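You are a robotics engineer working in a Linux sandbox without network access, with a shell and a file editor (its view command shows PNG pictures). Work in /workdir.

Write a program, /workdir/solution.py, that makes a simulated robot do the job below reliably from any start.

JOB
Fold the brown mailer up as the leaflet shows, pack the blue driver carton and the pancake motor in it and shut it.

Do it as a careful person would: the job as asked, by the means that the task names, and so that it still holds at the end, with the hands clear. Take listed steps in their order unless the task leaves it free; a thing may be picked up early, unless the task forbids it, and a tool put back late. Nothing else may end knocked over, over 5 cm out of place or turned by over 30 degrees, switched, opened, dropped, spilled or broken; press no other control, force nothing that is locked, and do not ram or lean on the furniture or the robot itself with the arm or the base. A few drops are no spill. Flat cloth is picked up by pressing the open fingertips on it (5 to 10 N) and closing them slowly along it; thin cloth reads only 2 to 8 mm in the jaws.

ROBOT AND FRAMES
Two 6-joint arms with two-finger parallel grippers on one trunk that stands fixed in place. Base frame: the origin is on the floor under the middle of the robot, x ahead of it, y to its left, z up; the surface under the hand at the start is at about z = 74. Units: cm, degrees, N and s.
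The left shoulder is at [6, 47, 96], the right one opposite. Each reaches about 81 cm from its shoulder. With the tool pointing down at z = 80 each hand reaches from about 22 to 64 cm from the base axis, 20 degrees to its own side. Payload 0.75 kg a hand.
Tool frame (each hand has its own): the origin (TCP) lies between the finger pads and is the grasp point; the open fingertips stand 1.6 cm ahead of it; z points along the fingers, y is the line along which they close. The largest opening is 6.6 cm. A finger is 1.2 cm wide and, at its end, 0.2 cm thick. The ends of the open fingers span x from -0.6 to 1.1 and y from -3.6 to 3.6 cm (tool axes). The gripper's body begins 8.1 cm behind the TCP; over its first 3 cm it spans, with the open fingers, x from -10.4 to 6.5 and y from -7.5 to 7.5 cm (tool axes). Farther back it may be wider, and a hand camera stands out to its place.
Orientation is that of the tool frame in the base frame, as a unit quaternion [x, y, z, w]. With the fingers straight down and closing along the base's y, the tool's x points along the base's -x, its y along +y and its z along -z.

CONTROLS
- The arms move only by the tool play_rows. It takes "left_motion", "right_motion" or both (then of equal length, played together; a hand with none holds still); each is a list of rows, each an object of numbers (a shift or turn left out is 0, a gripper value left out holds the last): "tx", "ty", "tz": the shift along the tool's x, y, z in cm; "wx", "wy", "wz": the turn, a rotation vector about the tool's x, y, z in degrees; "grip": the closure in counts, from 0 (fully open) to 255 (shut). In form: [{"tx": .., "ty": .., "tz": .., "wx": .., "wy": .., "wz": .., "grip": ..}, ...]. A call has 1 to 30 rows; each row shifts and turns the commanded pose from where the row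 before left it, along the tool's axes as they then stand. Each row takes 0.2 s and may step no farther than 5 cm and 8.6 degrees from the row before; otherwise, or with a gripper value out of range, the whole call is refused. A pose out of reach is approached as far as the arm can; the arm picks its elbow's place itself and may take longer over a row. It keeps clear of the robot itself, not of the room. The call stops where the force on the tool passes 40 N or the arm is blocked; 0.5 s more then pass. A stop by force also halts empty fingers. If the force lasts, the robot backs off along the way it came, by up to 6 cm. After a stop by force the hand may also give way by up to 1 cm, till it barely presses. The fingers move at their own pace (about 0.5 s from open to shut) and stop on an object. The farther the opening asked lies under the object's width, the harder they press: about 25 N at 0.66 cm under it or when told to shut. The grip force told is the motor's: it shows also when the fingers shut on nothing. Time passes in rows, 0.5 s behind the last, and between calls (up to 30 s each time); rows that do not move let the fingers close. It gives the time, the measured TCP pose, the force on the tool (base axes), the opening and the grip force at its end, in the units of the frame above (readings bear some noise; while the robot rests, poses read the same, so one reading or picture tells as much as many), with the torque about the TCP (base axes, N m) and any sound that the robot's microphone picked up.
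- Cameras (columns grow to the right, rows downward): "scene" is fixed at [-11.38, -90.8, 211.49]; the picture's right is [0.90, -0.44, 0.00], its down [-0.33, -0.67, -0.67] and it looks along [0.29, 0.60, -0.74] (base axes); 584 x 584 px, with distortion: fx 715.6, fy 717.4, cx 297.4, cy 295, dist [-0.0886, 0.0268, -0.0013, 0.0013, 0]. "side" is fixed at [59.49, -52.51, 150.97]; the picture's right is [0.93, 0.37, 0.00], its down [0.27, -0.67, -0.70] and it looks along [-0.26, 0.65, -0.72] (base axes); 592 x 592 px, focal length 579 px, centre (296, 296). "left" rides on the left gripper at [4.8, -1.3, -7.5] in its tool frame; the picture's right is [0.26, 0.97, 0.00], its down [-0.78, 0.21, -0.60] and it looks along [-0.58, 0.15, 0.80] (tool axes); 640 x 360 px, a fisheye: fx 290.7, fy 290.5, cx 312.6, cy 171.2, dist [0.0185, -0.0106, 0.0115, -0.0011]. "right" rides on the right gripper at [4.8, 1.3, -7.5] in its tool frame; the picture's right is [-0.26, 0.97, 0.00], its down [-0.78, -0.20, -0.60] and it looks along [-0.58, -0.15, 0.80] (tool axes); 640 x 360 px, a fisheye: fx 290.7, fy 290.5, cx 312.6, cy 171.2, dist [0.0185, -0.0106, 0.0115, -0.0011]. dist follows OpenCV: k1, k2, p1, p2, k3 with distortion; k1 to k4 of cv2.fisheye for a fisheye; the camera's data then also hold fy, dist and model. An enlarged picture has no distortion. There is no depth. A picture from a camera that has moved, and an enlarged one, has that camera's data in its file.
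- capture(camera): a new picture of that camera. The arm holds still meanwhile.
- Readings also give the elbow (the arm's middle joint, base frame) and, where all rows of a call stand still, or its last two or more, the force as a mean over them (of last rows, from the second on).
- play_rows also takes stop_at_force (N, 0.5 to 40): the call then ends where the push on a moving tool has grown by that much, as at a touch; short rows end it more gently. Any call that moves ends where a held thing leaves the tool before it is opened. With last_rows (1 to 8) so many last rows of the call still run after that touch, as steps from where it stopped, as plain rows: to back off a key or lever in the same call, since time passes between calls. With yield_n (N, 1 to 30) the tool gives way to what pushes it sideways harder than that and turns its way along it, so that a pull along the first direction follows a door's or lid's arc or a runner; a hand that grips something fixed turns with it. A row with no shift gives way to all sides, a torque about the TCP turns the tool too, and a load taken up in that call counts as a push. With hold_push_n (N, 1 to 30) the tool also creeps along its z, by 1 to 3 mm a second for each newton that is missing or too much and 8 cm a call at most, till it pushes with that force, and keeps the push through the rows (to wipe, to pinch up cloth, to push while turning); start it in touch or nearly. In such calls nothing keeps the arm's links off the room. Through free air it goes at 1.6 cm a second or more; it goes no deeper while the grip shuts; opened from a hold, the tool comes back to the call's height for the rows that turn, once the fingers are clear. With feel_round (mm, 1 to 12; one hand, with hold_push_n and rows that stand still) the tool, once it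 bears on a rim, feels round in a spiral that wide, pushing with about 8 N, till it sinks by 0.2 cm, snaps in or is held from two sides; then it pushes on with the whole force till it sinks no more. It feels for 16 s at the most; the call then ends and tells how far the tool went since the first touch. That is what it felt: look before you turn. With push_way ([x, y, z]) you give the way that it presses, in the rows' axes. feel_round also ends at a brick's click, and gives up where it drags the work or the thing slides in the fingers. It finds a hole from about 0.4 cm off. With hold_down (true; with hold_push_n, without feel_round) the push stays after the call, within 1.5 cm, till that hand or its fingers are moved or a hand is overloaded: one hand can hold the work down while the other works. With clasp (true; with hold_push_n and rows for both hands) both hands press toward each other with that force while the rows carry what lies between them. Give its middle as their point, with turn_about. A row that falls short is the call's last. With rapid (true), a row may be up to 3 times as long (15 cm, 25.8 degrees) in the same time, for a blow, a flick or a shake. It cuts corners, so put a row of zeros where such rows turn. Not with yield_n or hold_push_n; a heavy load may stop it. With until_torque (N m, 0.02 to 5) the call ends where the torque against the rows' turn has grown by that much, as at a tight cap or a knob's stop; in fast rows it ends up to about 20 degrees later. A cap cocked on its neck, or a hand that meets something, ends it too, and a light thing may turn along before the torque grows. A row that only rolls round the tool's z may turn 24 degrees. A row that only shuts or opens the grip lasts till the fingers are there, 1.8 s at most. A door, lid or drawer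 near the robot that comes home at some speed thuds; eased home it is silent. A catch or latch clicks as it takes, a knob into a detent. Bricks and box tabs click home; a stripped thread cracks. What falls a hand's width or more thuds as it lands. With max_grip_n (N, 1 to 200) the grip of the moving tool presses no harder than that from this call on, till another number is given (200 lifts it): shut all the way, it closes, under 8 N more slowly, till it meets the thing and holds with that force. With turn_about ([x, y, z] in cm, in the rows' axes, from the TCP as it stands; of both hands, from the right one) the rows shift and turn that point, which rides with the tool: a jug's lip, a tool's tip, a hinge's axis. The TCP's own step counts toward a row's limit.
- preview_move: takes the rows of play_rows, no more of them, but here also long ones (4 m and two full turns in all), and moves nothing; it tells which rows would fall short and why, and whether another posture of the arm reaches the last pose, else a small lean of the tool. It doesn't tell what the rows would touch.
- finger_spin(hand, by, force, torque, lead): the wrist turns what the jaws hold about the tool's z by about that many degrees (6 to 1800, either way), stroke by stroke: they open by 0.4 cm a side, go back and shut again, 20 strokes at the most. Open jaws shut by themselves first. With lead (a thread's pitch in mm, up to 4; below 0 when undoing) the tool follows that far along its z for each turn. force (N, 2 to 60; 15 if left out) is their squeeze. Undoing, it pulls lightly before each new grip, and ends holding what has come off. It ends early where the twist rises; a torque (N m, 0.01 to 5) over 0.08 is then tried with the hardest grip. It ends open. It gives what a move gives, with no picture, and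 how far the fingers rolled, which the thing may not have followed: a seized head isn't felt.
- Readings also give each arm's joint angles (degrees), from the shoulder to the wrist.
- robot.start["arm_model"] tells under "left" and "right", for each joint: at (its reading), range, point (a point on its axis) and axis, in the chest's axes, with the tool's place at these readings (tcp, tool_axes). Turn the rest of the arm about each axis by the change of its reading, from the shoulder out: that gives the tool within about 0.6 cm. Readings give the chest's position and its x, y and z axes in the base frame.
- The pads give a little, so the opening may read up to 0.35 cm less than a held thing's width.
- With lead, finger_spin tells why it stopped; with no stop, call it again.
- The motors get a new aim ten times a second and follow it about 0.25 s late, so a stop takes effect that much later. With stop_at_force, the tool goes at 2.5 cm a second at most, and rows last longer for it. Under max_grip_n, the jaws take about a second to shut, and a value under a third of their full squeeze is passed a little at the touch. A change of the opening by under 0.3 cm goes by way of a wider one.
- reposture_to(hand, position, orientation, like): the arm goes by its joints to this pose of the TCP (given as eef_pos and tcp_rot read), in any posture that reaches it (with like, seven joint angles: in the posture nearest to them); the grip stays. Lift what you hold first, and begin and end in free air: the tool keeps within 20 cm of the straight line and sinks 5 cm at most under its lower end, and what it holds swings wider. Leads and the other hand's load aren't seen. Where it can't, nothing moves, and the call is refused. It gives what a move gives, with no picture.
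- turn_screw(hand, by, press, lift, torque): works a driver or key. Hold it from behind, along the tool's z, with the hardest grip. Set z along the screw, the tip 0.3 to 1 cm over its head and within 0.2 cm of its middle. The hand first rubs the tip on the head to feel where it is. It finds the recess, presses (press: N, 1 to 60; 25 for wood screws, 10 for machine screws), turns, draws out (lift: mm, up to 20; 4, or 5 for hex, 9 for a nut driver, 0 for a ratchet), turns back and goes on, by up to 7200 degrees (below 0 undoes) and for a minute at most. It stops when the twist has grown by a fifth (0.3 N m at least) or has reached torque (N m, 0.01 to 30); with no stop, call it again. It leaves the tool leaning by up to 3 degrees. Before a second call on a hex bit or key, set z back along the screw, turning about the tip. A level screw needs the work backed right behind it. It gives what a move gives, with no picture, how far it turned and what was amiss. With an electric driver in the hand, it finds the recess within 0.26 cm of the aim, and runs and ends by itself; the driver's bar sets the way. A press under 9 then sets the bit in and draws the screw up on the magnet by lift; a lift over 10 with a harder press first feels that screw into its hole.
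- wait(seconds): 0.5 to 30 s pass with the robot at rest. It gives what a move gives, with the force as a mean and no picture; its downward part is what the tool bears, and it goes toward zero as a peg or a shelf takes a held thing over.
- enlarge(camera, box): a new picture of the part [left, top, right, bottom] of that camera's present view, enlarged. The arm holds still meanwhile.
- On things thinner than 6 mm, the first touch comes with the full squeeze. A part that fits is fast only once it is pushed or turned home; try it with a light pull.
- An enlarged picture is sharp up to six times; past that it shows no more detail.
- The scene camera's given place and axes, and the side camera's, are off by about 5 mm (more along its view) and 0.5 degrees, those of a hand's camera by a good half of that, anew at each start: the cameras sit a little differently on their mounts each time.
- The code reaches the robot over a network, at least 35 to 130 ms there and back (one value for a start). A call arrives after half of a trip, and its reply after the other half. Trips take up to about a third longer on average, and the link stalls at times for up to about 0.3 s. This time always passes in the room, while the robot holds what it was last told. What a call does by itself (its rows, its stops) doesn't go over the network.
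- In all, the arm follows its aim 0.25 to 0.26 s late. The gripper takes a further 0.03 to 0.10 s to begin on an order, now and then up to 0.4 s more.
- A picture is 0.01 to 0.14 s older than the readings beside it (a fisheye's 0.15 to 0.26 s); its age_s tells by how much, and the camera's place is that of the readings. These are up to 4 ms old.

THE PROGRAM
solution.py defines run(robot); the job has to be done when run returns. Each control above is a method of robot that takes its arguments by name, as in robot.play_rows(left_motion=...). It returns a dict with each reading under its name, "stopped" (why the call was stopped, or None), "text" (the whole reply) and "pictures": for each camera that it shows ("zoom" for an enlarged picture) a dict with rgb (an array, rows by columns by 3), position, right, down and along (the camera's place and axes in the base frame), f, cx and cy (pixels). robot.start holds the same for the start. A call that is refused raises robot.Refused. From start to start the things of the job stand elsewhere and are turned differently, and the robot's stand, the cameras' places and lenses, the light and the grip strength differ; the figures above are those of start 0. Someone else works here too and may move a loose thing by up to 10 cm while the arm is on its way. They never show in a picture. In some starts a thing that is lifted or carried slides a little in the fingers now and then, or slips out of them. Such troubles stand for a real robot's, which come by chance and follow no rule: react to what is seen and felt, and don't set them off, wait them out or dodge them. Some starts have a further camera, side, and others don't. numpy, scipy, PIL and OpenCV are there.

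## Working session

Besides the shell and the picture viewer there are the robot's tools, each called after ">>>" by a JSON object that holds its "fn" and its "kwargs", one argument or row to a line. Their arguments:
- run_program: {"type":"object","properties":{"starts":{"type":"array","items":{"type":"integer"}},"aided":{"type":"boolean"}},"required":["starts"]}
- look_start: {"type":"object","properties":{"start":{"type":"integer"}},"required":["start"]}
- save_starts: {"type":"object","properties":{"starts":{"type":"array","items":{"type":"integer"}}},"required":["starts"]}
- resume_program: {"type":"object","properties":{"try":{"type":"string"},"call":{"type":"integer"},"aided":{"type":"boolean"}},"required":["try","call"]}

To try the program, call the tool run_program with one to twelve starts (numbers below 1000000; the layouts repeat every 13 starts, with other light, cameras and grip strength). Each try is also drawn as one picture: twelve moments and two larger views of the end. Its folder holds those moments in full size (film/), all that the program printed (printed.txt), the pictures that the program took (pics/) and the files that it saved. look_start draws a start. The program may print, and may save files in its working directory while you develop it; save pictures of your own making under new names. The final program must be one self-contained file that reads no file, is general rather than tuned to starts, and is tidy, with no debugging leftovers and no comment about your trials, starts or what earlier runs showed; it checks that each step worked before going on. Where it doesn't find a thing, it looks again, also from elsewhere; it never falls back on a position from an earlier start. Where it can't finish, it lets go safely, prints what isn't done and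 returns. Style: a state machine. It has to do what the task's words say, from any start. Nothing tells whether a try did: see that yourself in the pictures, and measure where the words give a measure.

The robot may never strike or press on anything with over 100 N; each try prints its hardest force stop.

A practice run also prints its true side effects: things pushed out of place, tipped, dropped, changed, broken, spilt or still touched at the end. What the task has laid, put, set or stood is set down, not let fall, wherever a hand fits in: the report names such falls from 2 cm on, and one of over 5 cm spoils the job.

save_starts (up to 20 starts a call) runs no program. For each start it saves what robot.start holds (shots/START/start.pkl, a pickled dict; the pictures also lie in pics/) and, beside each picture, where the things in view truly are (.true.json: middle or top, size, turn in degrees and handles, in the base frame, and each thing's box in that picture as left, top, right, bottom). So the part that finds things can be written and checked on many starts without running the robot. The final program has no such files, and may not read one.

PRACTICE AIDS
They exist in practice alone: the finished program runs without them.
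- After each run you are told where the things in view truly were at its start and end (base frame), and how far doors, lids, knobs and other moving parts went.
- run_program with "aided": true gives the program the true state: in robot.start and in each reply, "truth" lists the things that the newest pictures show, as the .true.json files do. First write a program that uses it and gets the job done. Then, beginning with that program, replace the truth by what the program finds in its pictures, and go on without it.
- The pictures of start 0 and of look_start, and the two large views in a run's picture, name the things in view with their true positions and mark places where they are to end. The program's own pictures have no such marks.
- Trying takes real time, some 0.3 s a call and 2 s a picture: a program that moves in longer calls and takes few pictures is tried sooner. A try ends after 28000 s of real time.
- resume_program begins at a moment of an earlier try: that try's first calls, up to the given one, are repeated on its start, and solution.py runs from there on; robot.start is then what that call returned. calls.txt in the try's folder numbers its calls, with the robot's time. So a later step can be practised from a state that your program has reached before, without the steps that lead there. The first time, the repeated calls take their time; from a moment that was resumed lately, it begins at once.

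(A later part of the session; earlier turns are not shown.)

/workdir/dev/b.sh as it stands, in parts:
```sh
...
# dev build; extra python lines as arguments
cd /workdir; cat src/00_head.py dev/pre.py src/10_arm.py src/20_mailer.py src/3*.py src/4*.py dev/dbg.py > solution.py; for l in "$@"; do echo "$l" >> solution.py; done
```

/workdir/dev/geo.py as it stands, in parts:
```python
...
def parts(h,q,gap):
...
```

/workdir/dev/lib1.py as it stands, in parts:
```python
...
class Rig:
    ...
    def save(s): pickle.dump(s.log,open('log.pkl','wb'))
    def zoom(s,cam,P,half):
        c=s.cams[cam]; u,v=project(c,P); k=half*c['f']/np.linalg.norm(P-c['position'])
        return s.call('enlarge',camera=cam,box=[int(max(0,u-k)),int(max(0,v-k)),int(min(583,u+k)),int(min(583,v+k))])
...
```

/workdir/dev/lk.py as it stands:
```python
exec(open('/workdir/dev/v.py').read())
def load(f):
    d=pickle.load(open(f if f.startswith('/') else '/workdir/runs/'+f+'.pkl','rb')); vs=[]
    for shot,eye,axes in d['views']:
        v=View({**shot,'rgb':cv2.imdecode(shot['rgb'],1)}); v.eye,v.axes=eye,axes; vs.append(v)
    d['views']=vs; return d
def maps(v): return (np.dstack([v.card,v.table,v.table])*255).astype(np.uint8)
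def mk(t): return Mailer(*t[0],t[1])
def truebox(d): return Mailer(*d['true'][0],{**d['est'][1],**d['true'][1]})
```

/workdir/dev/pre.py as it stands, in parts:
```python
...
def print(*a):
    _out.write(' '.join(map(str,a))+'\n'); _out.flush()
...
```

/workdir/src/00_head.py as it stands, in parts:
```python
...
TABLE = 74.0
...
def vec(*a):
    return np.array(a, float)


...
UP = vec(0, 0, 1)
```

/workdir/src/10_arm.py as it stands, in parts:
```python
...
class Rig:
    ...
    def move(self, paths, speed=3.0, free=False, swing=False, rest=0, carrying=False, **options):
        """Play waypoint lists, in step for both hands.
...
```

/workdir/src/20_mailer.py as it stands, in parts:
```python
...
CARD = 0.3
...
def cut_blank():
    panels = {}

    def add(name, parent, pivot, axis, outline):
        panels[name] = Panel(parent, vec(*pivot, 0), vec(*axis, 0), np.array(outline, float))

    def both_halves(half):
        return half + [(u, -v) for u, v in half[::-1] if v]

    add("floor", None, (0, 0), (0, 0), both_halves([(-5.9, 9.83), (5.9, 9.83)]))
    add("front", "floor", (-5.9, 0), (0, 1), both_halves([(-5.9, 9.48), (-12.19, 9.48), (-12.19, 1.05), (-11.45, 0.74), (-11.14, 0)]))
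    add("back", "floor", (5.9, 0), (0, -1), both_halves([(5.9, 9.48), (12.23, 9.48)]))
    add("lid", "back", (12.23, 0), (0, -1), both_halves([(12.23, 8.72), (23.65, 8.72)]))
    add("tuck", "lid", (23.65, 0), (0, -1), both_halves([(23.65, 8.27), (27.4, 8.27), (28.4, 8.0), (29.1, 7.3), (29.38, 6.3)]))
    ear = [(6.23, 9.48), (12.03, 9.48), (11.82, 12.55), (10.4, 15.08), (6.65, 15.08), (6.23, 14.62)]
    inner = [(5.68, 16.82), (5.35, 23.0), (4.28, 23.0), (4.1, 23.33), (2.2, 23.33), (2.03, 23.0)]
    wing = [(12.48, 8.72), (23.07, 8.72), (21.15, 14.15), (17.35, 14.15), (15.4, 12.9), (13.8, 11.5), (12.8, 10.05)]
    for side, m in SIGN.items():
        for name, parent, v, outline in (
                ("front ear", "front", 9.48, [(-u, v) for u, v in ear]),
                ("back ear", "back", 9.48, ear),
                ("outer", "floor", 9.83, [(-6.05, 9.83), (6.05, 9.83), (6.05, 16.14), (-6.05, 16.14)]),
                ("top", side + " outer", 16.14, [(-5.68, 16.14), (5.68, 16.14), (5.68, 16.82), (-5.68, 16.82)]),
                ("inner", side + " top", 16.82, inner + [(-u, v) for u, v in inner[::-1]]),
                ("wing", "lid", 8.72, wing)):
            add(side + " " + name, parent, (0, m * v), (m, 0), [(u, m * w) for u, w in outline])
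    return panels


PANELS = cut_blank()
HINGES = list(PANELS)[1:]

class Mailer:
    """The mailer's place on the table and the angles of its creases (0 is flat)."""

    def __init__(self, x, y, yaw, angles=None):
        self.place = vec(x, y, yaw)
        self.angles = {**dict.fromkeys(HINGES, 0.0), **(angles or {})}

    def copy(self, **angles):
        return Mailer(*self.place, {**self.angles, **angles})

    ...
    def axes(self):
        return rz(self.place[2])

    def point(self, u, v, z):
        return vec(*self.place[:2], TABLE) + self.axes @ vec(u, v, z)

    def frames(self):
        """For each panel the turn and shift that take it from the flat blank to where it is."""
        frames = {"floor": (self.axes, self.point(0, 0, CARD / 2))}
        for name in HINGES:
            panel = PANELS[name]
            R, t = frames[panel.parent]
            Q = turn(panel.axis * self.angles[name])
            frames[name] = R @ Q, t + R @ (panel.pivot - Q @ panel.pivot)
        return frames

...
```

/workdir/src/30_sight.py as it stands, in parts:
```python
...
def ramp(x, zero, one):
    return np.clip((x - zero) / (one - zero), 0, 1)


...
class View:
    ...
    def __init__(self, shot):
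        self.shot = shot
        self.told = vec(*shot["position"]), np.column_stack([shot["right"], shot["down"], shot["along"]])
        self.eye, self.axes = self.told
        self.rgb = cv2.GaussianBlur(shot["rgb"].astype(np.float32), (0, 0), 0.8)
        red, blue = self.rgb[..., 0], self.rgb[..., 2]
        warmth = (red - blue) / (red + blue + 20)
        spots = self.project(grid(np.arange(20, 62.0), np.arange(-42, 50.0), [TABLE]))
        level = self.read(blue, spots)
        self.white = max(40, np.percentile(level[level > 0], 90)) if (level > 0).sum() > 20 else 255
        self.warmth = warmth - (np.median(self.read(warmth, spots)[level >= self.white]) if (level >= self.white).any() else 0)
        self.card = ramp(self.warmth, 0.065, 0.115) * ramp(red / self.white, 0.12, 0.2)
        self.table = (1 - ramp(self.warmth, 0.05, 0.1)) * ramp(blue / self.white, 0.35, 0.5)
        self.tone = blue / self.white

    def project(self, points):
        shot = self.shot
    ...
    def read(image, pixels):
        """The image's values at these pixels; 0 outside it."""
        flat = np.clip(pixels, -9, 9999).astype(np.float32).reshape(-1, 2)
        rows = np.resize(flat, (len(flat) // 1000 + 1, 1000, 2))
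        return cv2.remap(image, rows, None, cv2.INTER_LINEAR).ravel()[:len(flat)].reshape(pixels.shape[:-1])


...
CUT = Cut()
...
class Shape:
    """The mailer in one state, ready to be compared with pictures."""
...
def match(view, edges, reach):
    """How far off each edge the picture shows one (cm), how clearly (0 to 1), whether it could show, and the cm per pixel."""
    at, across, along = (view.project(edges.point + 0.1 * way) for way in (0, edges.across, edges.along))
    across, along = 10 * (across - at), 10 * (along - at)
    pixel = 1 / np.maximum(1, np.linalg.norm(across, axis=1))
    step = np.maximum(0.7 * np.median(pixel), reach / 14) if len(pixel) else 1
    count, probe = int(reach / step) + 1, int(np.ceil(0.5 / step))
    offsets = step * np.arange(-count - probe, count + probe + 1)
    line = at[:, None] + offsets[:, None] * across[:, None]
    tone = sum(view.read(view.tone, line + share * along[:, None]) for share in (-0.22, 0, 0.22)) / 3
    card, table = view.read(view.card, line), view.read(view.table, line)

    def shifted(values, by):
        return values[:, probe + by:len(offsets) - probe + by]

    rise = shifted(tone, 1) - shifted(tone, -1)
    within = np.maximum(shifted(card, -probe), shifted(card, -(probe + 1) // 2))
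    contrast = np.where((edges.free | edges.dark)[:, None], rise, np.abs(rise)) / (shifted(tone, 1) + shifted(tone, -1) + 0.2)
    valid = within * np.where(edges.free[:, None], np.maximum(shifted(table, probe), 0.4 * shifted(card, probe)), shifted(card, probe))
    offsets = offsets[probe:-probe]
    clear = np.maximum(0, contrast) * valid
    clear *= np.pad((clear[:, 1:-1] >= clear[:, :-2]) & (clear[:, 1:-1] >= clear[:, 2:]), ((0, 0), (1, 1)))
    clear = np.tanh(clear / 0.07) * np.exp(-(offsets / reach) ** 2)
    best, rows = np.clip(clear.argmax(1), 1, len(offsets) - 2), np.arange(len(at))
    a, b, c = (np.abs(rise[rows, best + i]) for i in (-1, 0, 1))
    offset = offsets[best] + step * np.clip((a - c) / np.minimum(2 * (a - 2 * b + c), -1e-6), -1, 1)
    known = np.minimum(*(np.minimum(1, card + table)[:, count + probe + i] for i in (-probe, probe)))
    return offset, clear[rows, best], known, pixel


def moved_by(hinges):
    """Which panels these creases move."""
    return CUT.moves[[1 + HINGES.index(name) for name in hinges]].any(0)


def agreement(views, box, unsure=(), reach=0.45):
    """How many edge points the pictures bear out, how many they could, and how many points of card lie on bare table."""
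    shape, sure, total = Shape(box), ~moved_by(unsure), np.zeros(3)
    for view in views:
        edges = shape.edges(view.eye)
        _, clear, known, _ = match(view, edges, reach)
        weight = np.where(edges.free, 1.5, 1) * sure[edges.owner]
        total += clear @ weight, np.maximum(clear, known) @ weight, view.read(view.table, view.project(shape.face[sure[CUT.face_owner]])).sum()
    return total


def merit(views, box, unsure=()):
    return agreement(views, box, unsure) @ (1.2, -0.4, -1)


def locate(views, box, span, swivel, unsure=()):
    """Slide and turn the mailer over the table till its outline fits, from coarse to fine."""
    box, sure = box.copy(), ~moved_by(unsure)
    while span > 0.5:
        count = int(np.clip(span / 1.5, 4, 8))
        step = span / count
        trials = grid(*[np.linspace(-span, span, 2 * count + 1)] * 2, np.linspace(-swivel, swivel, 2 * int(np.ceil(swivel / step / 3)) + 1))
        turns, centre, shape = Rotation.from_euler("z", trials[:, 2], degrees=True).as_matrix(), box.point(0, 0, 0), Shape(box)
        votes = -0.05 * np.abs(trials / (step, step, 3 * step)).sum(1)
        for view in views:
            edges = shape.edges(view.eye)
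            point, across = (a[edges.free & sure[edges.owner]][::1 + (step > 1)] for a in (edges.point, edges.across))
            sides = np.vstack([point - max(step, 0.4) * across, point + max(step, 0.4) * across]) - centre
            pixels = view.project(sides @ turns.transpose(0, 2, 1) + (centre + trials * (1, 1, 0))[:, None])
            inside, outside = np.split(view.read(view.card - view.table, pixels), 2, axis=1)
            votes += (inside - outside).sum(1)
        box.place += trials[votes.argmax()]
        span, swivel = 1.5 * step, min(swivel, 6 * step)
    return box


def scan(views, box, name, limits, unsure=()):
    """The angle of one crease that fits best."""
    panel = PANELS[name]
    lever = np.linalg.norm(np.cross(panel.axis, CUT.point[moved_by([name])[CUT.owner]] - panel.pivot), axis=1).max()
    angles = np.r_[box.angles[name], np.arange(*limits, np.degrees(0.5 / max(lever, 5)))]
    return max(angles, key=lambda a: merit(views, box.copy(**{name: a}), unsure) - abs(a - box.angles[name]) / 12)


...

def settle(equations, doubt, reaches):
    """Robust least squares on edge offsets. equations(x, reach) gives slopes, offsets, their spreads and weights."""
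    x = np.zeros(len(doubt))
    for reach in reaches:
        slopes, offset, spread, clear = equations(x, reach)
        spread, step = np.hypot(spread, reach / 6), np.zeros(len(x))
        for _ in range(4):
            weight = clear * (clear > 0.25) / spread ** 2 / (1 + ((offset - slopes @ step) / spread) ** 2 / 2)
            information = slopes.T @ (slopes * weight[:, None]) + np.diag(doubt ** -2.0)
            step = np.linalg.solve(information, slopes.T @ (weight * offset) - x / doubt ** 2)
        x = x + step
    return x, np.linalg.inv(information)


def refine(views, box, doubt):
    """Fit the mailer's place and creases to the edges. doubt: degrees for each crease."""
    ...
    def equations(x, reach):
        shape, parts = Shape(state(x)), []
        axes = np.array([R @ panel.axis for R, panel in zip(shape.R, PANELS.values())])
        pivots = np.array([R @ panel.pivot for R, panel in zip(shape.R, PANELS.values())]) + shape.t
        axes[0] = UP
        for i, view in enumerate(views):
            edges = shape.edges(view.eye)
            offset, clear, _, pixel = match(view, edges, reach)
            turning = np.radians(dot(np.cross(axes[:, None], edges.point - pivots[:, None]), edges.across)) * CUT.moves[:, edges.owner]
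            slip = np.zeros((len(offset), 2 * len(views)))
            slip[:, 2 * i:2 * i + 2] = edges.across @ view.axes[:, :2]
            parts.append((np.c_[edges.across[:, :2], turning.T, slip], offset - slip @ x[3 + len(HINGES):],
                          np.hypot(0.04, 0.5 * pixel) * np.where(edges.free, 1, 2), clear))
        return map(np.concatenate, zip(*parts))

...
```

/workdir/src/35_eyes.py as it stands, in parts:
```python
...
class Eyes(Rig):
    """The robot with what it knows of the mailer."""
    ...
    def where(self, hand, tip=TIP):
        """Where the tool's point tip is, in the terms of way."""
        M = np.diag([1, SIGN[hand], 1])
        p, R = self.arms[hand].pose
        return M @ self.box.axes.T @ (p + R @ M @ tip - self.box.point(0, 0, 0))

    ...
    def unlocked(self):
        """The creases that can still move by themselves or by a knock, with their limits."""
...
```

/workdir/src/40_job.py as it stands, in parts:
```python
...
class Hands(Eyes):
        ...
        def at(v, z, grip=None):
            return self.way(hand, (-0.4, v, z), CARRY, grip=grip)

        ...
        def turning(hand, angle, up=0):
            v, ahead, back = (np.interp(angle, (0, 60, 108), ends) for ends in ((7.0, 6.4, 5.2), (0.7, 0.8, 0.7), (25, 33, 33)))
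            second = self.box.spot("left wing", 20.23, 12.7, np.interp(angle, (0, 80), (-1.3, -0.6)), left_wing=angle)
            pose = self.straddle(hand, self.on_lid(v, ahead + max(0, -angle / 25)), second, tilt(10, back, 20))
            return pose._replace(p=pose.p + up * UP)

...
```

```bash
cd /workdir && python3 - <<'EOF'
import re
p='src/20_mailer.py'; s=open(p).read()
s=s.replace('add("floor", None, (0, 0), (0, 0),','add("floor", None, (5.9, 0), (0, 1),')
s=s.replace('HINGES = list(PANELS)[1:]','HINGES = list(PANELS)')
s=s.replace('''    """The mailer's place on the table and the angles of its creases (0 is flat)."""''','''    """The mailer's place on the table and the angles of its creases (0 is flat). The floor's angle is how far it has rocked back."""''')
s=s.replace('''        frames = {"floor": (self.axes, self.point(0, 0, CARD / 2))}
        for name in HINGES:
            panel = PANELS[name]
            R, t = frames[panel.parent]
''','''        frames = {}
        for name, panel in PANELS.items():
            R, t = frames[panel.parent] if panel.parent else (self.axes, self.point(0, 0, CARD / 2))
''')
open(p,'w').write(s)

p='src/30_sight.py'; s=open(p).read()
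s=s.replace('''        self.tone = blue / self.white
''','''        self.tone = blue / self.white
        self.bare = self.table * ramp(self.tone, 0.56, 0.66)
''')
s=s.replace('''    card, table = view.read(view.card, line), view.read(view.table, line)
''','''    card, table = view.read(view.card, line), view.read(view.table, line)
    known = np.minimum(*(np.minimum(1, card[:, i] + view.read(view.bare, line[:, i])) for i in (count, count + 2 * probe)))
''')
s=s.replace('''    known = np.minimum(*(np.minimum(1, card + table)[:, count + probe + i] for i in (-probe, probe)))
''','')
a=s.index('def moved_by'); b=s.index('def locate')
s=s[:a]+'''def moved_by(hinges):
    """Which panels these creases move."""
    return CUT.moves[[HINGES.index(name) for name in hinges]].any(0)


def agreement(views, box):
    """For each panel: how many edge points the pictures bear out, how many they could, and how many points of card lie where none is."""
    shape, total = Shape(box), np.zeros((len(PANELS), 3))
    for view in views:
        edges = shape.edges(view.eye)
        _, clear, known, _ = match(view, edges, 0.45)
        np.add.at(total[:, :2], edges.owner, np.where(edges.free, 1.5, 1)[:, None] * np.c_[clear, np.maximum(clear, known)])
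        np.add.at(total[:, 2], CUT.face_owner, np.maximum(view.read(view.bare, view.project(shape.face)), shape.face[:, 2] < TABLE - 0.5))
    return total


def merits(views, box):
    return agreement(views, box) @ (1.2, -0.4, -1)


'''+s[b:]
a=s.index('def scan'); b=s.index('def settle')
s=s[:a]+'''def scan(views, box, name, loose):
    """The state in which this crease, and the loose ones that hang on it, fit best."""
    panel, moved = PANELS[name], moved_by([name])
    later = [other for other, hangs in zip(HINGES, moved) if hangs and other != name and other in loose]
    states = [box]
    if name in loose:
        lever = np.linalg.norm(np.cross(panel.axis, CUT.point[moved[CUT.owner]] - panel.pivot), axis=1).max()
        angles = np.sort(np.r_[box.angles[name], np.arange(*loose[name], np.degrees(0.5 / max(lever, 5)))])
        table, cost = np.array([merits(views, box.copy(**{name: a})) for a in angles]), np.abs(angles - box.angles[name]) / 12
        alone = table[:, ~moved_by(later)].sum(1) - cost
        peaks = [i for i in np.argsort(-alone) if alone[i] >= max(alone.max() - 12, alone[max(0, i - 1):i + 2].max())]
        states = [box.copy(**{name: angles[i]}) for i in {np.argmax(table.sum(1) - cost), *peaks[:2 * bool(later)]}]
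    for child in HINGES:
        if PANELS[child].parent == name and later:
            states = [scan(views, state, child, loose) for state in states]
    return likeliest(views, states, box)


def likeliest(views, states, expected):
    def score(state):
        return merits(views, state).sum() - sum(abs(state.angles[name] - expected.angles[name]) for name in HINGES) / 12

    return max(states, key=score) if len(states) > 1 else states[0]


def track(views, box, loose, span=2.5, swivel=7):
    """The mailer's state in these pictures. loose: the creases that may have moved far, with their limits."""
    unsure = [name for name in loose if name != "floor"]
    guess = max(box, locate(views, box, span, swivel, unsure), key=lambda state: merits(views, state)[~moved_by(unsure)].sum())
    doubt = {name: 3 if name in loose else 0.01 if name == "floor" else 1 for name in HINGES}
    state = refine(views, scan(views, guess, "floor", loose), doubt)
    near = {name: np.clip(state.angles[name] + vec(-12, 12), *loose[name]) for name in unsure}
    return refine(views, scan(views, state, "floor", near), doubt)


'''+s[b:]
s=s.replace('''        axes[0] = UP
''','')
s=s.replace('''            parts.append((np.c_[edges.across[:, :2], turning.T, slip]''','''            yawing = np.radians(np.cross(edges.point - box.point(0, 0, 0), edges.across)[:, 2])
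            parts.append((np.c_[edges.across[:, :2], yawing, turning.T, slip]''')
open(p,'w').write(s)
EOF
cat > dev/ev.py <<'EOF'
exec(open('/workdir/dev/lk.py').read())
SH=lambda n:(n[0].upper()+''.join(w[0] for w in n.split()[1:]) if n not in('lid','tuck','floor') else n)
import os
from multiprocessing import Pool
cv2.setNumThreads(1)
def one(f):
    d=load(f); vs=[v for v in d['views'] if v.eye[2]>95 or os.environ.get('H')]; prior=mk(d['prior']); loose=dict(d['loose'])
    if d['what'].startswith('raising the front') and 'floor' not in loose: loose['floor']=(0,20)
    if os.environ.get('U'):
        class S: box=prior
        loose={**Eyes.unlocked(S),**loose}
    t=time.time(); b=track(vs,prior,loose); t=time.time()-t; ag=agreement(vs,b); tot=ag.sum(0)
    tr=d['true'] or (d['est'][0],d['est'][1]); T={**{n:a for n,a in d['est'][1].items() if n not in d['loose']},**tr[1]}
    err={n:b.angles[n]-a for n,a in T.items()}
    worst=max(range(len(HINGES)),key=lambda i:ag[i,2]+.3*ag[i,1]-.6*ag[i,0])
    return f"{f[14:-4]} {t:.0f}s {len(vs)} err{b.place-tr[0]} {tot[0]/tot[1]:.2f}/{tot[1]:.0f}/{tot[2]:.0f} w:{SH(HINGES[worst])}{ag[worst].round().astype(int)} "+' '.join(f'{SH(n)}={b.angles[n]:.0f}'+(f'({err[n]:+.0f})' if abs(err.get(n,0))>2 else '?' if n not in T else '') for n in HINGES if n in d['loose'] or abs(err.get(n,0))>3 or (n=='floor' and n in loose))
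if __name__=='__main__':
    fs=sorted(f for a in sys.argv[1:] for f in glob.glob(f'/workdir/runs/{a}.pkl'))
    with Pool(2) as P:
        for l in P.imap(one,fs): print(l,flush=True)
EOF
OMP_NUM_THREADS=1 OPENBLAS_NUM_THREADS=1 python3 dev/ev.py '092_start[047]/look*'
```

```text
092_start0/look01 0s 3 err[ 0.    0.01 -0.03] 0.86/621/4 w:floor[0 0 4] 
092_start0/look02 0s 3 err[0.08 0.03 0.73] 0.87/619/7 w:floor[0 0 7] 
092_start0/look03 2s 3 err[0.09 0.02 0.7 ] 0.79/570/4 w:floor[0 0 4] B=7? lid=-0?
092_start0/look04 2s 3 err[0.1  0.04 0.7 ] 0.79/604/7 w:floor[0 0 7] B=19? lid=0?
092_start0/look05 3s 3 err[-0.14 -0.05  0.2 ] 0.84/680/0 w:floor[0 0 0] floor=14? F=92 B=15 Lfe=-37 Rfe=-36
092_start0/look06 2s 2 err[0.18 0.02 0.13] 0.81/534/1 w:floor[0 0 1] F=91 B=78 lid=4
092_start0/look07 6s 3 err[ 0.06  0.06 -0.03] 0.80/800/3 w:floor[0 0 3] F=91? B=86? lid=4 Lfe=-37 Lbe=-9 Rfe=-35 Rbe=-9
092_start0/look08 5s 3 err[0.08 0.   0.26] 0.82/803/1 w:floor[0 0 1] F=91? B=88? lid=4 Lfe=-37 Lbe=-12 Rfe=-35 Rbe=-12
092_start0/look09 6s 3 err[0.08 0.05 0.48] 0.84/794/1 w:floor[0 0 1] F=90? B=89? lid=4 Lfe=-37 Lbe=-14 Rfe=-35 Rbe=-14
092_start0/look10 5s 3 err[0.15 0.   0.52] 0.83/805/2 w:floor[0 0 2] F=90? B=89? lid=4 Lfe=-37 Lbe=-14 Rfe=-35 Rbe=-14
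092_start4/look01 0s 3 err[-0.01  0.05  0.05] 0.81/554/9 w:floor[0 0 9] 
092_start4/look02 1s 3 err[0.06 0.01 0.07] 0.80/625/8 w:floor[0 0 8] 
092_start4/look03 2s 3 err[0.03 0.05 0.14] 0.72/584/5 w:floor[0 0 5] B=7? lid=0?
092_start4/look04 2s 3 err[-0.04  0.03  0.13] 0.70/583/8 w:floor[0 0 8] B=19? lid=1?
092_start4/look05 4s 3 err[-0.15 -0.01 -0.43] 0.79/737/0 w:B[3 6 0] floor=14? F=91 B=15 Lfe=-34 Rfe=-34
092_start4/look06 2s 2 err[-0.03  0.12 -0.51] 0.80/530/2 w:floor[0 0 2] F=90 B=77 lid=6
092_start4/look07 5s 3 err[-0.03  0.1  -0.44] 0.80/841/2 w:floor[0 0 2] F=90? B=86? lid=5 Lfe=-34 Lbe=-9 Rfe=-34 Rbe=-10
092_start4/look08 1s 3 err[-0.01  0.09 -0.29] 0.83/745/2 w:floor[0 0 2] F=90 B=83?
092_start4/look09 1s 3 err[-0.03  0.08  0.43] 0.82/756/1 w:floor[0 0 1] F=89? B=83?
092_start4/look10 1s 2 err[0.07 0.04 0.48] 0.83/399/2 w:floor[0 0 2] F=90 B=83
092_start4/look11 2s 2 err[-0.02  0.03 -0.18] 0.83/376/1 w:floor[0 0 1] F=80 B=82 Lfe=81 Lbe=-9
092_start4/look12 2s 2 err[-0.01  0.04 -0.15] 0.82/392/0 w:Rbe[ 4 11  0] F=80 B=77 Lfe=80 Lbe=84(-2)
092_start4/look13 1s 2 err[-0.02 -0.   -0.09] 0.86/424/4 w:floor[0 0 3] F=80 B=77
092_start4/look14 2s 2 err[ 0.07  0.02 -0.11] 0.86/404/2 w:floor[0 0 1] F=76 B=77 Rfe=88 Rbe=-9
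092_start4/look15 2s 2 err[ 0.07 -0.01 -0.1 ] 0.87/411/0 w:floor[0 0 0] F=76 B=73 Rfe=88 Rbe=86
092_start4/look16 0s 2 err[-0.03  0.03 -0.04] 0.87/419/0 w:floor[0 0 0] Ri=22?
092_start4/look17 1s 2 err[-0.01  0.01  0.  ] 0.87/438/0 w:floor[0 0 0] F=91 B=87
092_start4/look18 7s 3 err[-0.03  0.02 -0.14] 0.83/821/1 w:floor[0 0 0] F=90? B=86? Lfe=76(+3) Ro=51 Rt=30(-8) Ri=83(+10)
092_start4/look19 1s 2 err[ 0.03  0.01 -0.11] 0.89/450/0 w:floor[0 0 0] F=90 B=85
092_start7/look01 0s 3 err[ 0.01  0.01 -0.01] 0.86/668/9 w:floor[0 0 9] 
092_start7/look02 0s 3 err[-0.03 -0.03 -0.63] 0.88/700/10 w:floor[ 0  0 10] 
092_start7/look03 2s 3 err[ 0.06 -0.09 -0.59] 0.80/653/6 w:floor[0 0 6] B=7? lid=0?
092_start7/look04 2s 3 err[-0.02 -0.02 -0.54] 0.80/667/12 w:floor[ 0  0 12] B=19? lid=0?
092_start7/look05 3s 3 err[-0.21 -0.08 -0.06] 0.87/765/0 w:floor[0 0 0] floor=15? F=91 B=15 Lfe=-35 Rfe=-34
092_start7/look06 2s 2 err[ 0.04 -0.03 -0.17] 0.88/546/6 w:floor[0 0 6] F=90 B=78 lid=5
092_start7/look07 6s 3 err[ 0.   -0.09 -0.05] 0.86/883/5 w:floor[0 0 5] F=90? B=86? lid=5 Lfe=-34 Lbe=-9 Rfe=-34 Rbe=-9
092_start7/look08 1s 3 err[-0.05 -0.03 -0.21] 0.89/851/4 w:floor[0 0 4] F=90 B=83?
092_start7/look09 2s 3 err[ 0.01 -0.12 -0.76] 0.90/867/5 w:floor[0 0 5] F=90? B=83?
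092_start7/look10 1s 2 err[-0.04 -0.09 -0.8 ] 0.92/476/4 w:floor[0 0 4] F=90 B=83
092_start7/look11 2s 2 err[-0.05 -0.04 -0.59] 0.88/437/2 w:floor[0 0 2] F=80 B=83 Lfe=71 Lbe=-9
092_start7/look12 3s 2 err[-0.05 -0.   -0.62] 0.87/453/0 w:floor[0 0 0] F=80 B=75 Lfe=92 Lbe=87
092_start7/look13 1s 2 err[-0.04 -0.02 -0.58] 0.85/443/5 w:floor[0 0 5] F=80 B=75
092_start7/look14 3s 2 err[-0.03 -0.09 -0.5 ] 0.87/423/2 w:floor[0 0 2] F=73 B=82 Rfe=72 Rbe=15
092_start7/look15 2s 2 err[-0.04 -0.11 -0.47] 0.88/440/0 w:floor[0 0 0] F=73 B=74 Rfe=72 Rbe=86
092_start7/look16 0s 2 err[ 0.   -0.07 -0.25] 0.87/437/0 w:B[17 35  0] Ri=24?
092_start7/look17 1s 2 err[-0.03 -0.08 -0.17] 0.89/476/0 w:floor[0 0 0] F=91 B=86
092_start7/look18 9s 3 err[-0.01 -0.06 -0.15] 0.88/826/0 w:floor[0 0 0] F=85? B=85? Ro=89 Rt=92(+3) Ri=87(-3)
092_start7/look19 1s 2 err[-0.04 -0.08 -0.15] 0.88/434/0 w:floor[0 0 0] F=84 B=86 Ri=97(+7)
092_start7/look20 1s 2 err[-0.07 -0.07 -0.14] 0.91/423/0 w:floor[0 0 0] Li=21? Ri=97(+7)
092_start7/look21 6s 3 err[-0.07 -0.09 -0.51] 0.88/831/0 w:floor[0 0 0] F=85? B=84? Lo=89 Lt=86(-4) Li=94(+5) Ri=97(+6)
092_start7/look25 1s 3 err[-0.08 -0.09 -0.5 ] 0.88/805/45 w:floor[ 0  0 45] B=84? Ri=97(+6)
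092_start7/look26 4s 3 err[-0.04 -0.14 -0.05] 0.84/840/45 w:floor[ 0  0 45] B=84? lid=6 Lw=56 Ri=97(+6) Rw=54
092_start7/look27 6s 3 err[-0.03 -0.11 -0.44] 0.84/834/45 w:floor[ 0  0 44] B=84? lid=6 Lw=94 Ri=96(+5) Rw=94
092_start7/look28 3s 3 err[-0.03 -0.06 -0.51] 0.85/830/30 w:floor[ 0  0 30] F=85? B=84? lid=6 tuck=51 Lt=94(+3) Ri=96(+5)
092_start7/look29 6s 3 err[-0.08 -0.06  0.13] 0.81/625/0 w:Lbe[1 6 0] F=86? B=91? lid=50 tuck=53 Lt=94(+4) Ri=96(+5)
092_start7/look30 6s 3 err[-0.1  -0.1   0.07] 0.82/604/0 w:Lbe[1 6 0] F=86? B=91? lid=50 tuck=56 Lt=94(+4) Ri=96(+5)
092_start7/look31 5s 3 err[-0.02 -0.12  0.01] 0.83/598/0 w:Lbe[1 6 0] F=86? B=91? lid=50 tuck=56 Lt=94(+4) Ri=96(+5)
092_start7/look32 7s 3 err[-0.04 -0.1  -0.16] 0.81/614/0 w:F[ 7 20  0] F=85? B=91? lid=50 tuck=56 Lt=94(+4) Ri=96(+5)
092_start7/look33 7s 3 err[-0.06 -0.08  0.03] 0.83/612/0 w:Lbe[1 6 0] F=86? B=91? lid=53 tuck=55 Lt=94(+4) Ri=96(+5)
```

```bash
cd /workdir && export OMP_NUM_THREADS=1 OPENBLAS_NUM_THREADS=1; U=1 python3 dev/ev.py '091_start8/look*' '088_*/look0[3-9]' '092_start4/look0[357]' '092_start4/look1[148]' '092_start7/look2[69]' | sed -e 's/ [A-Za-z]*=-\?[01]?\?\b//g' | cut -c1-250
```

```text
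Still running in the background as job /tmp/bash_jobs.1000/af95b282ecfe (pid 11185).
```

```bash
cd /workdir && cat /tmp/bash_jobs.1000/af95b282ecfe/stdout; ls runs/092_start7/pics | sed -n '110,135p' | tr '\n' ' '; grep -n -A12 "tuck" runs/086*/out.txt | head -40
```

```text
088_start0/look03 17s 3 err[ 0.07 -0.01  0.68] 0.87/610/8 w:floor[0 0 8]
088_start0/look04 23s 3 err[0.09 0.07 0.76] 0.87/610/8 w:floor[0 0 8]
088_start0/look05 20s 3 err[0.11 0.   0.87] 0.86/615/8 w:floor[0 0 8]
088_start0/look06 20s 3 err[0.07 0.03 0.03] 0.86/611/8 w:floor[0 0 8]
088_start0/look07 23s 3 err[ 0.05 -0.01  0.14] 0.86/612/7 w:floor[0 0 7]
088_start0/look08 17s 3 err[0.11 0.05 0.1 ] 0.86/614/7 w:floor[0 0 7]
088_start0/look09 24s 3 err[ 0.11 -0.    0.37] 0.86/607/7 w:floor[0 0 7]
088_start4/look03 26s 3 err[0.03 0.05 0.07] 0.80/632/10 w:floor[ 0  0 10] 
088_start4/look04 20s 3 err[0.01 0.08 0.03] 0.76/627/10 w:floor[ 0  0 10]
088_start4/look05 18s 3 err[0.05 0.   0.08] 0.74/587/9 w:floor[0 0 9]? lid=21(+9)(-3)
088_start4/look06 20s 3 err[-0.02  0.02  0.06] 0.74/578/10 w:floor[ 0  0 10]? lid=24(+5)(-4)
088_start4/look07 32s 3 err[0.02 0.06 0.04] 0.74/589/9 w:floor[0 0 9]?(-3)
088_start4/look08 23s 3 err[0.03 0.01 0.01] 0.74/579/10 w:floor[ 0  0 10]?
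088_start4/look09 20s 3 err[-0.01  0.07 -0.03] 0.75/582/10 w:floor[ 0  0 10]?
088_start7/look03 21s 3 err[ 0.06 -0.05 -0.36] 0.81/676/8 w:floor[0 0 8] B=3?
088_start7/look04 29s 3 err[-0.01 -0.07 -0.35] 0.82/650/9 w:floor[0 0 9] B=7? lid=15(+4)
088_start7/look05 39s 3 err[-0.04 -0.01 -0.41] 0.82/657/11 w:floor[ 0  0 11] B=6?
088_start7/look06 38s 3 err[-0.04 -0.06 -0.51] 0.81/657/12 w:floor[ 0  0 12] B=6?
088_start7/look07 45s 3 err[ 0.02 -0.05 -0.61] 0.81/661/10 w:floor[ 0  0 10] B=6?
088_start7/look08 42s 3 err[-0.03 -0.01 -0.66] 0.81/657/12 w:floor[ 0  0 12] B=6?
088_start7/look09 24s 3 err[-0.03 -0.04 -0.8 ] 0.81/657/10 w:floor[ 0  0 10] B=6?
088_start8/look03 33s 3 err[ 0.06 -0.1   0.13] 0.88/699/8 w:floor[0 0 8] 
088_start8/look04 35s 3 err[ 0.08 -0.02  0.09] 0.88/696/7 w:floor[0 0 7] 
088_start8/look05 38s 3 err[ 0.04 -0.1  -0.38] 0.88/698/8 w:floor[0 0 8] 
088_start8/look06 25s 3 err[-0.01 -0.11 -0.41] 0.88/693/8 w:floor[0 0 8]
088_start8/look07 23s 3 err[ 0.03 -0.   -0.35] 0.87/695/8 w:floor[0 0 8]
088_start8/look08 22s 3 err[ 0.07 -0.06 -0.07] 0.88/692/8 w:floor[0 0 8]
088_start8/look09 24s 3 err[-0.02 -0.04  0.06] 0.88/691/8 w:floor[0 0 8]
091_start8/look01 29s 3 err[-0.03 -0.08 -0.52] 0.88/684/7 w:floor[0 0 7]
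091_start8/look02 25s 3 err[ 0.05 -0.1  -0.26] 0.89/693/8 w:floor[0 0 8]????
091_start8/look03 33s 3 err[ 0.04 -0.03 -0.61] 0.89/690/8 w:floor[0 0 8]????
091_start8/look04 32s 3 err[-0.   -0.08 -0.2 ] 0.88/680/9 w:floor[0 0 9]??? Rt=21(+19) Ri=26(-19)?
091_start8/look05 39s 3 err[ 0.05 -0.07 -0.3 ] 0.87/711/7 w:floor[0 0 7]??? Ri=45?
091_start8/look06 27s 3 err[-0.01 -0.06 -0.04] 0.86/713/9 w:floor[0 0 9]??? Ri=45?
091_start8/look07 39s 3 err[ 0.05 -0.05 -0.71] 0.86/694/9 w:floor[0 0 9]??? Ri=45?
091_start8/look08 35s 3 err[ 0.04 -0.02  0.15] 0.85/643/10 w:floor[ 0  0 10]??? Ri=45?
091_start8/look09 35s 3 err[ 0.01 -0.19 -0.69] 0.80/607/9 w:floor[0 0 9] F=5(-6)?? Lo=2(+2) Lt=-2(-2) Li=-2(-2)? Rfe=3(+3) Rt=2 Ri=45?
091_start8/look10 30s 3 err[ 0.05 -0.07  0.07] 0.75/592/8 w:Lbe[ 6 43  0] F=12? Lbe=129(+128) Rt=7(+6) Ri=47(+2)
092_start4/look03 25s 3 err[0.03 0.05 0.13] 0.72/587/5 w:floor[0 0 5] B=7??
092_start4/look05 79s 3 err[-0.16 -0.01 -0.44] 0.80/735/0 w:B[3 6 0] floor=14? F=91 B=15 Lfe=-34 Rfe=-34
092_start4/look07 28s 3 err[-0.03  0.1  -0.44] 0.80/841/2 w:floor[0 0 2] F=90? B=86? lid=5 Lfe=-34 Lbe=-9 Rfe=-34 Rbe=-10
092_start4/look11 27s 2 err[-0.42  0.37  4.14] 0.46/358/7 w:Lw[18 55  2] F=88(+8) B=82 tuck=-3(-3) Lfe=87(+5) Lbe=-34(-25) Lo=51(+51) Lw=30(+29) Rfe=-48(-13) Rbe=2(+11) Rw=12(+12)
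092_start4/look14 28s 2 err[ 0.06  0.02 -0.12] 0.81/401/2 w:Rbe[ 6 26  0] F=76 B=76 Lbe=40(-46) Rfe=88 Rbe=72(+81)
092_start4/look18 33s 3 err[-0.02  0.   -0.12] 0.83/820/1 w:floor[0 0 0] F=90? B=86? Ro=51 Rt=32(-6) Ri=81(+9)
092_start7/look26 4s 3 err[-0.04 -0.14 -0.05] 0.84/844/45 w:floor[ 0  0 45] B=84? lid=6 Lw=56 Ri=97(+6) Rw=54
092_start7/look29 17s 3 err[-0.08 -0.06  0.13] 0.81/625/0 w:Lbe[1 6 0] F=86? B=91? lid=50 tuck=53 Lt=94(+4) Ri=96(+5)
181_right.png 182_zoom.json 182_zoom.png 192_zoom.json 192_zoom.png 193_left.json 193_left.png 194_right.json 194_right.png 195_zoom.json 195_zoom.png 202_zoom.json 202_zoom.png 203_left.json 203_left.png 204_right.json 204_right.png 205_zoom.json 205_zoom.png 222_zoom.json 222_zoom.png 223_left.json 223_left.png 224_right.json 224_right.png 225_zoom.json 1:[1 654s] start | box [33.5, 2.9, 74.1] -5.0 t0 B=91.2 F=84.7 Lw=92.5 Lt=92.9 lid=78.2 Rbe=89.5 Rfe=89.5 Ri=86.6 Rw=92.9 Ro=89.6 Rt=92.8 tuck=97.0
2:[5 659s] 83 [-3.76  0.26  7.41] | l e=[ 0.05  0.24 -0.41] F=[1 0 4] | box [33.5, 2.9, 74.1] -5.0 t0 B=91.2 F=84.8 Lfe=89.5 Li=86.5 Lw=92.5 Lo=89.6 Lt=92.9 lid=85.1 Rfe=89.5 Rw=92.9 Rt=92.8 tuck=93.1
3:[7 661s] 87 [-3.96  0.47  6.4 ] | l e=[-0.06  0.44 -0.73] F=[1 1 4] | box [33.4, 3.0, 74.1] -5.0 t0 B=91.2 F=84.8 Lfe=89.5 Li=86.5 Lw=92.5 Lo=89.6 Lt=92.9 lid=91.1 Rfe=89.5 Rw=92.9 Rt=92.8 tuck=88.4
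4:[9 662s] 90 [-3.93  0.46  6.36] | l e=[-0.02  0.43 -0.27] F=[ 0  5 17] | box [33.4, 3.0, 74.1] -5.0 t0 B=91.2 F=84.8 Lfe=89.5 Li=86.5 Lw=92.5 Lo=89.6 Lt=92.9 lid=91.1 Rfe=89.5 Rw=92.9 Rt=92.8 tuck=88.3
5:[11 664s] 91 [-3.92  0.45  6.32] | l e=[-0.    0.43 -0.13] F=[-1  2 29] | box [33.4, 3.0, 74.1] -5.0 t0 B=91.1 F=84.8 Lfe=89.5 Li=86.5 Lw=92.5 Lo=89.6 Lt=92.9 lid=91.2 Rfe=89.5 Rw=92.9 Rt=92.8 tuck=88.3
6:[14 671s] shut | box [33.4, 3.0, 74.1] -5.0 t0 F=84.8 Lfe=89.5 Lw=92.5 Lt=92.8 lid=91.3 Rbe=89.5 Rfe=89.5 Ri=86.6 Rw=92.9 Ro=89.6 Rt=92.7 tuck=88.2
7:[16 692s] shut | box [33.4, 3.0, 74.1] -5.0 t0 F=84.8 Lfe=89.5 Lw=92.5 Lt=92.8 lid=91.3 Rbe=89.5 Rfe=89.5 Ri=86.6 Rw=92.9 Ro=89.6 Rt=92.7 tuck=88.2
```

```bash
cd /workdir && python3 - <<'EOF'
from PIL import Image
import glob
fs=[f for f in sorted(glob.glob('runs/092_start7/pics/*zoom.png'))]
import json
print([f.split('/')[-1][:3] for f in fs])
EOF
grep -n "enlarge" runs/092_start7/calls.txt | awk '{print $1}' | tr '\n' ' ' | tail -c 400
```

```text
['030', '031', '044', '048', '050', '065', '086', '089', '103', '106', '125', '128', '149', '164', '167', '179', '182', '192', '195', '202', '205', '222', '225', '238', '241', '249', '252', '272', '275', '283', '286', '296', '299', '312', '315', '319', '324', '331', '334', '341', '344', '354', '357', '361', '365', '373', '376', '414', '417', '422', '425', '428', '434', '438', '441', '448', '456', '459', '464', '466', '472', '475', '483', '485', '496', '499', '505', '507', '519', '522', '529', '531', '543', '546', '552', '554', '560', '563']
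235:235 242:242 245:245 254:254 257:257 269:269 272:272 276:276 280:280 287:287 290:290 296:296 299:299 308:308 311:311 315:315 319:319 326:326 329:329 365:365 368:368 373:373 376:376 379:379 384:384 388:388 391:391 398:398 405:405 408:408 413:413 415:415 421:421 424:424 431:431 433:433 444:444 447:447 453:453 455:455 466:466 469:469 476:476 478:478 490:490 493:493 498:498 500:500 506:506 509:509 
```

```bash
cd /workdir && python3 - <<'EOF'
from PIL import Image
fs=['459','464','466','472']
W=Image.new('RGB',(1400,1400))
for i,f in enumerate(['448','464','466','472']):
    im=Image.open(f'runs/092_start7/pics/{f}_zoom.png').convert('RGB').resize((700,700)); W.paste(im,(i%2*700,i//2*700))
W.save('pics/a.png')
EOF
```

```text
(no output)
```

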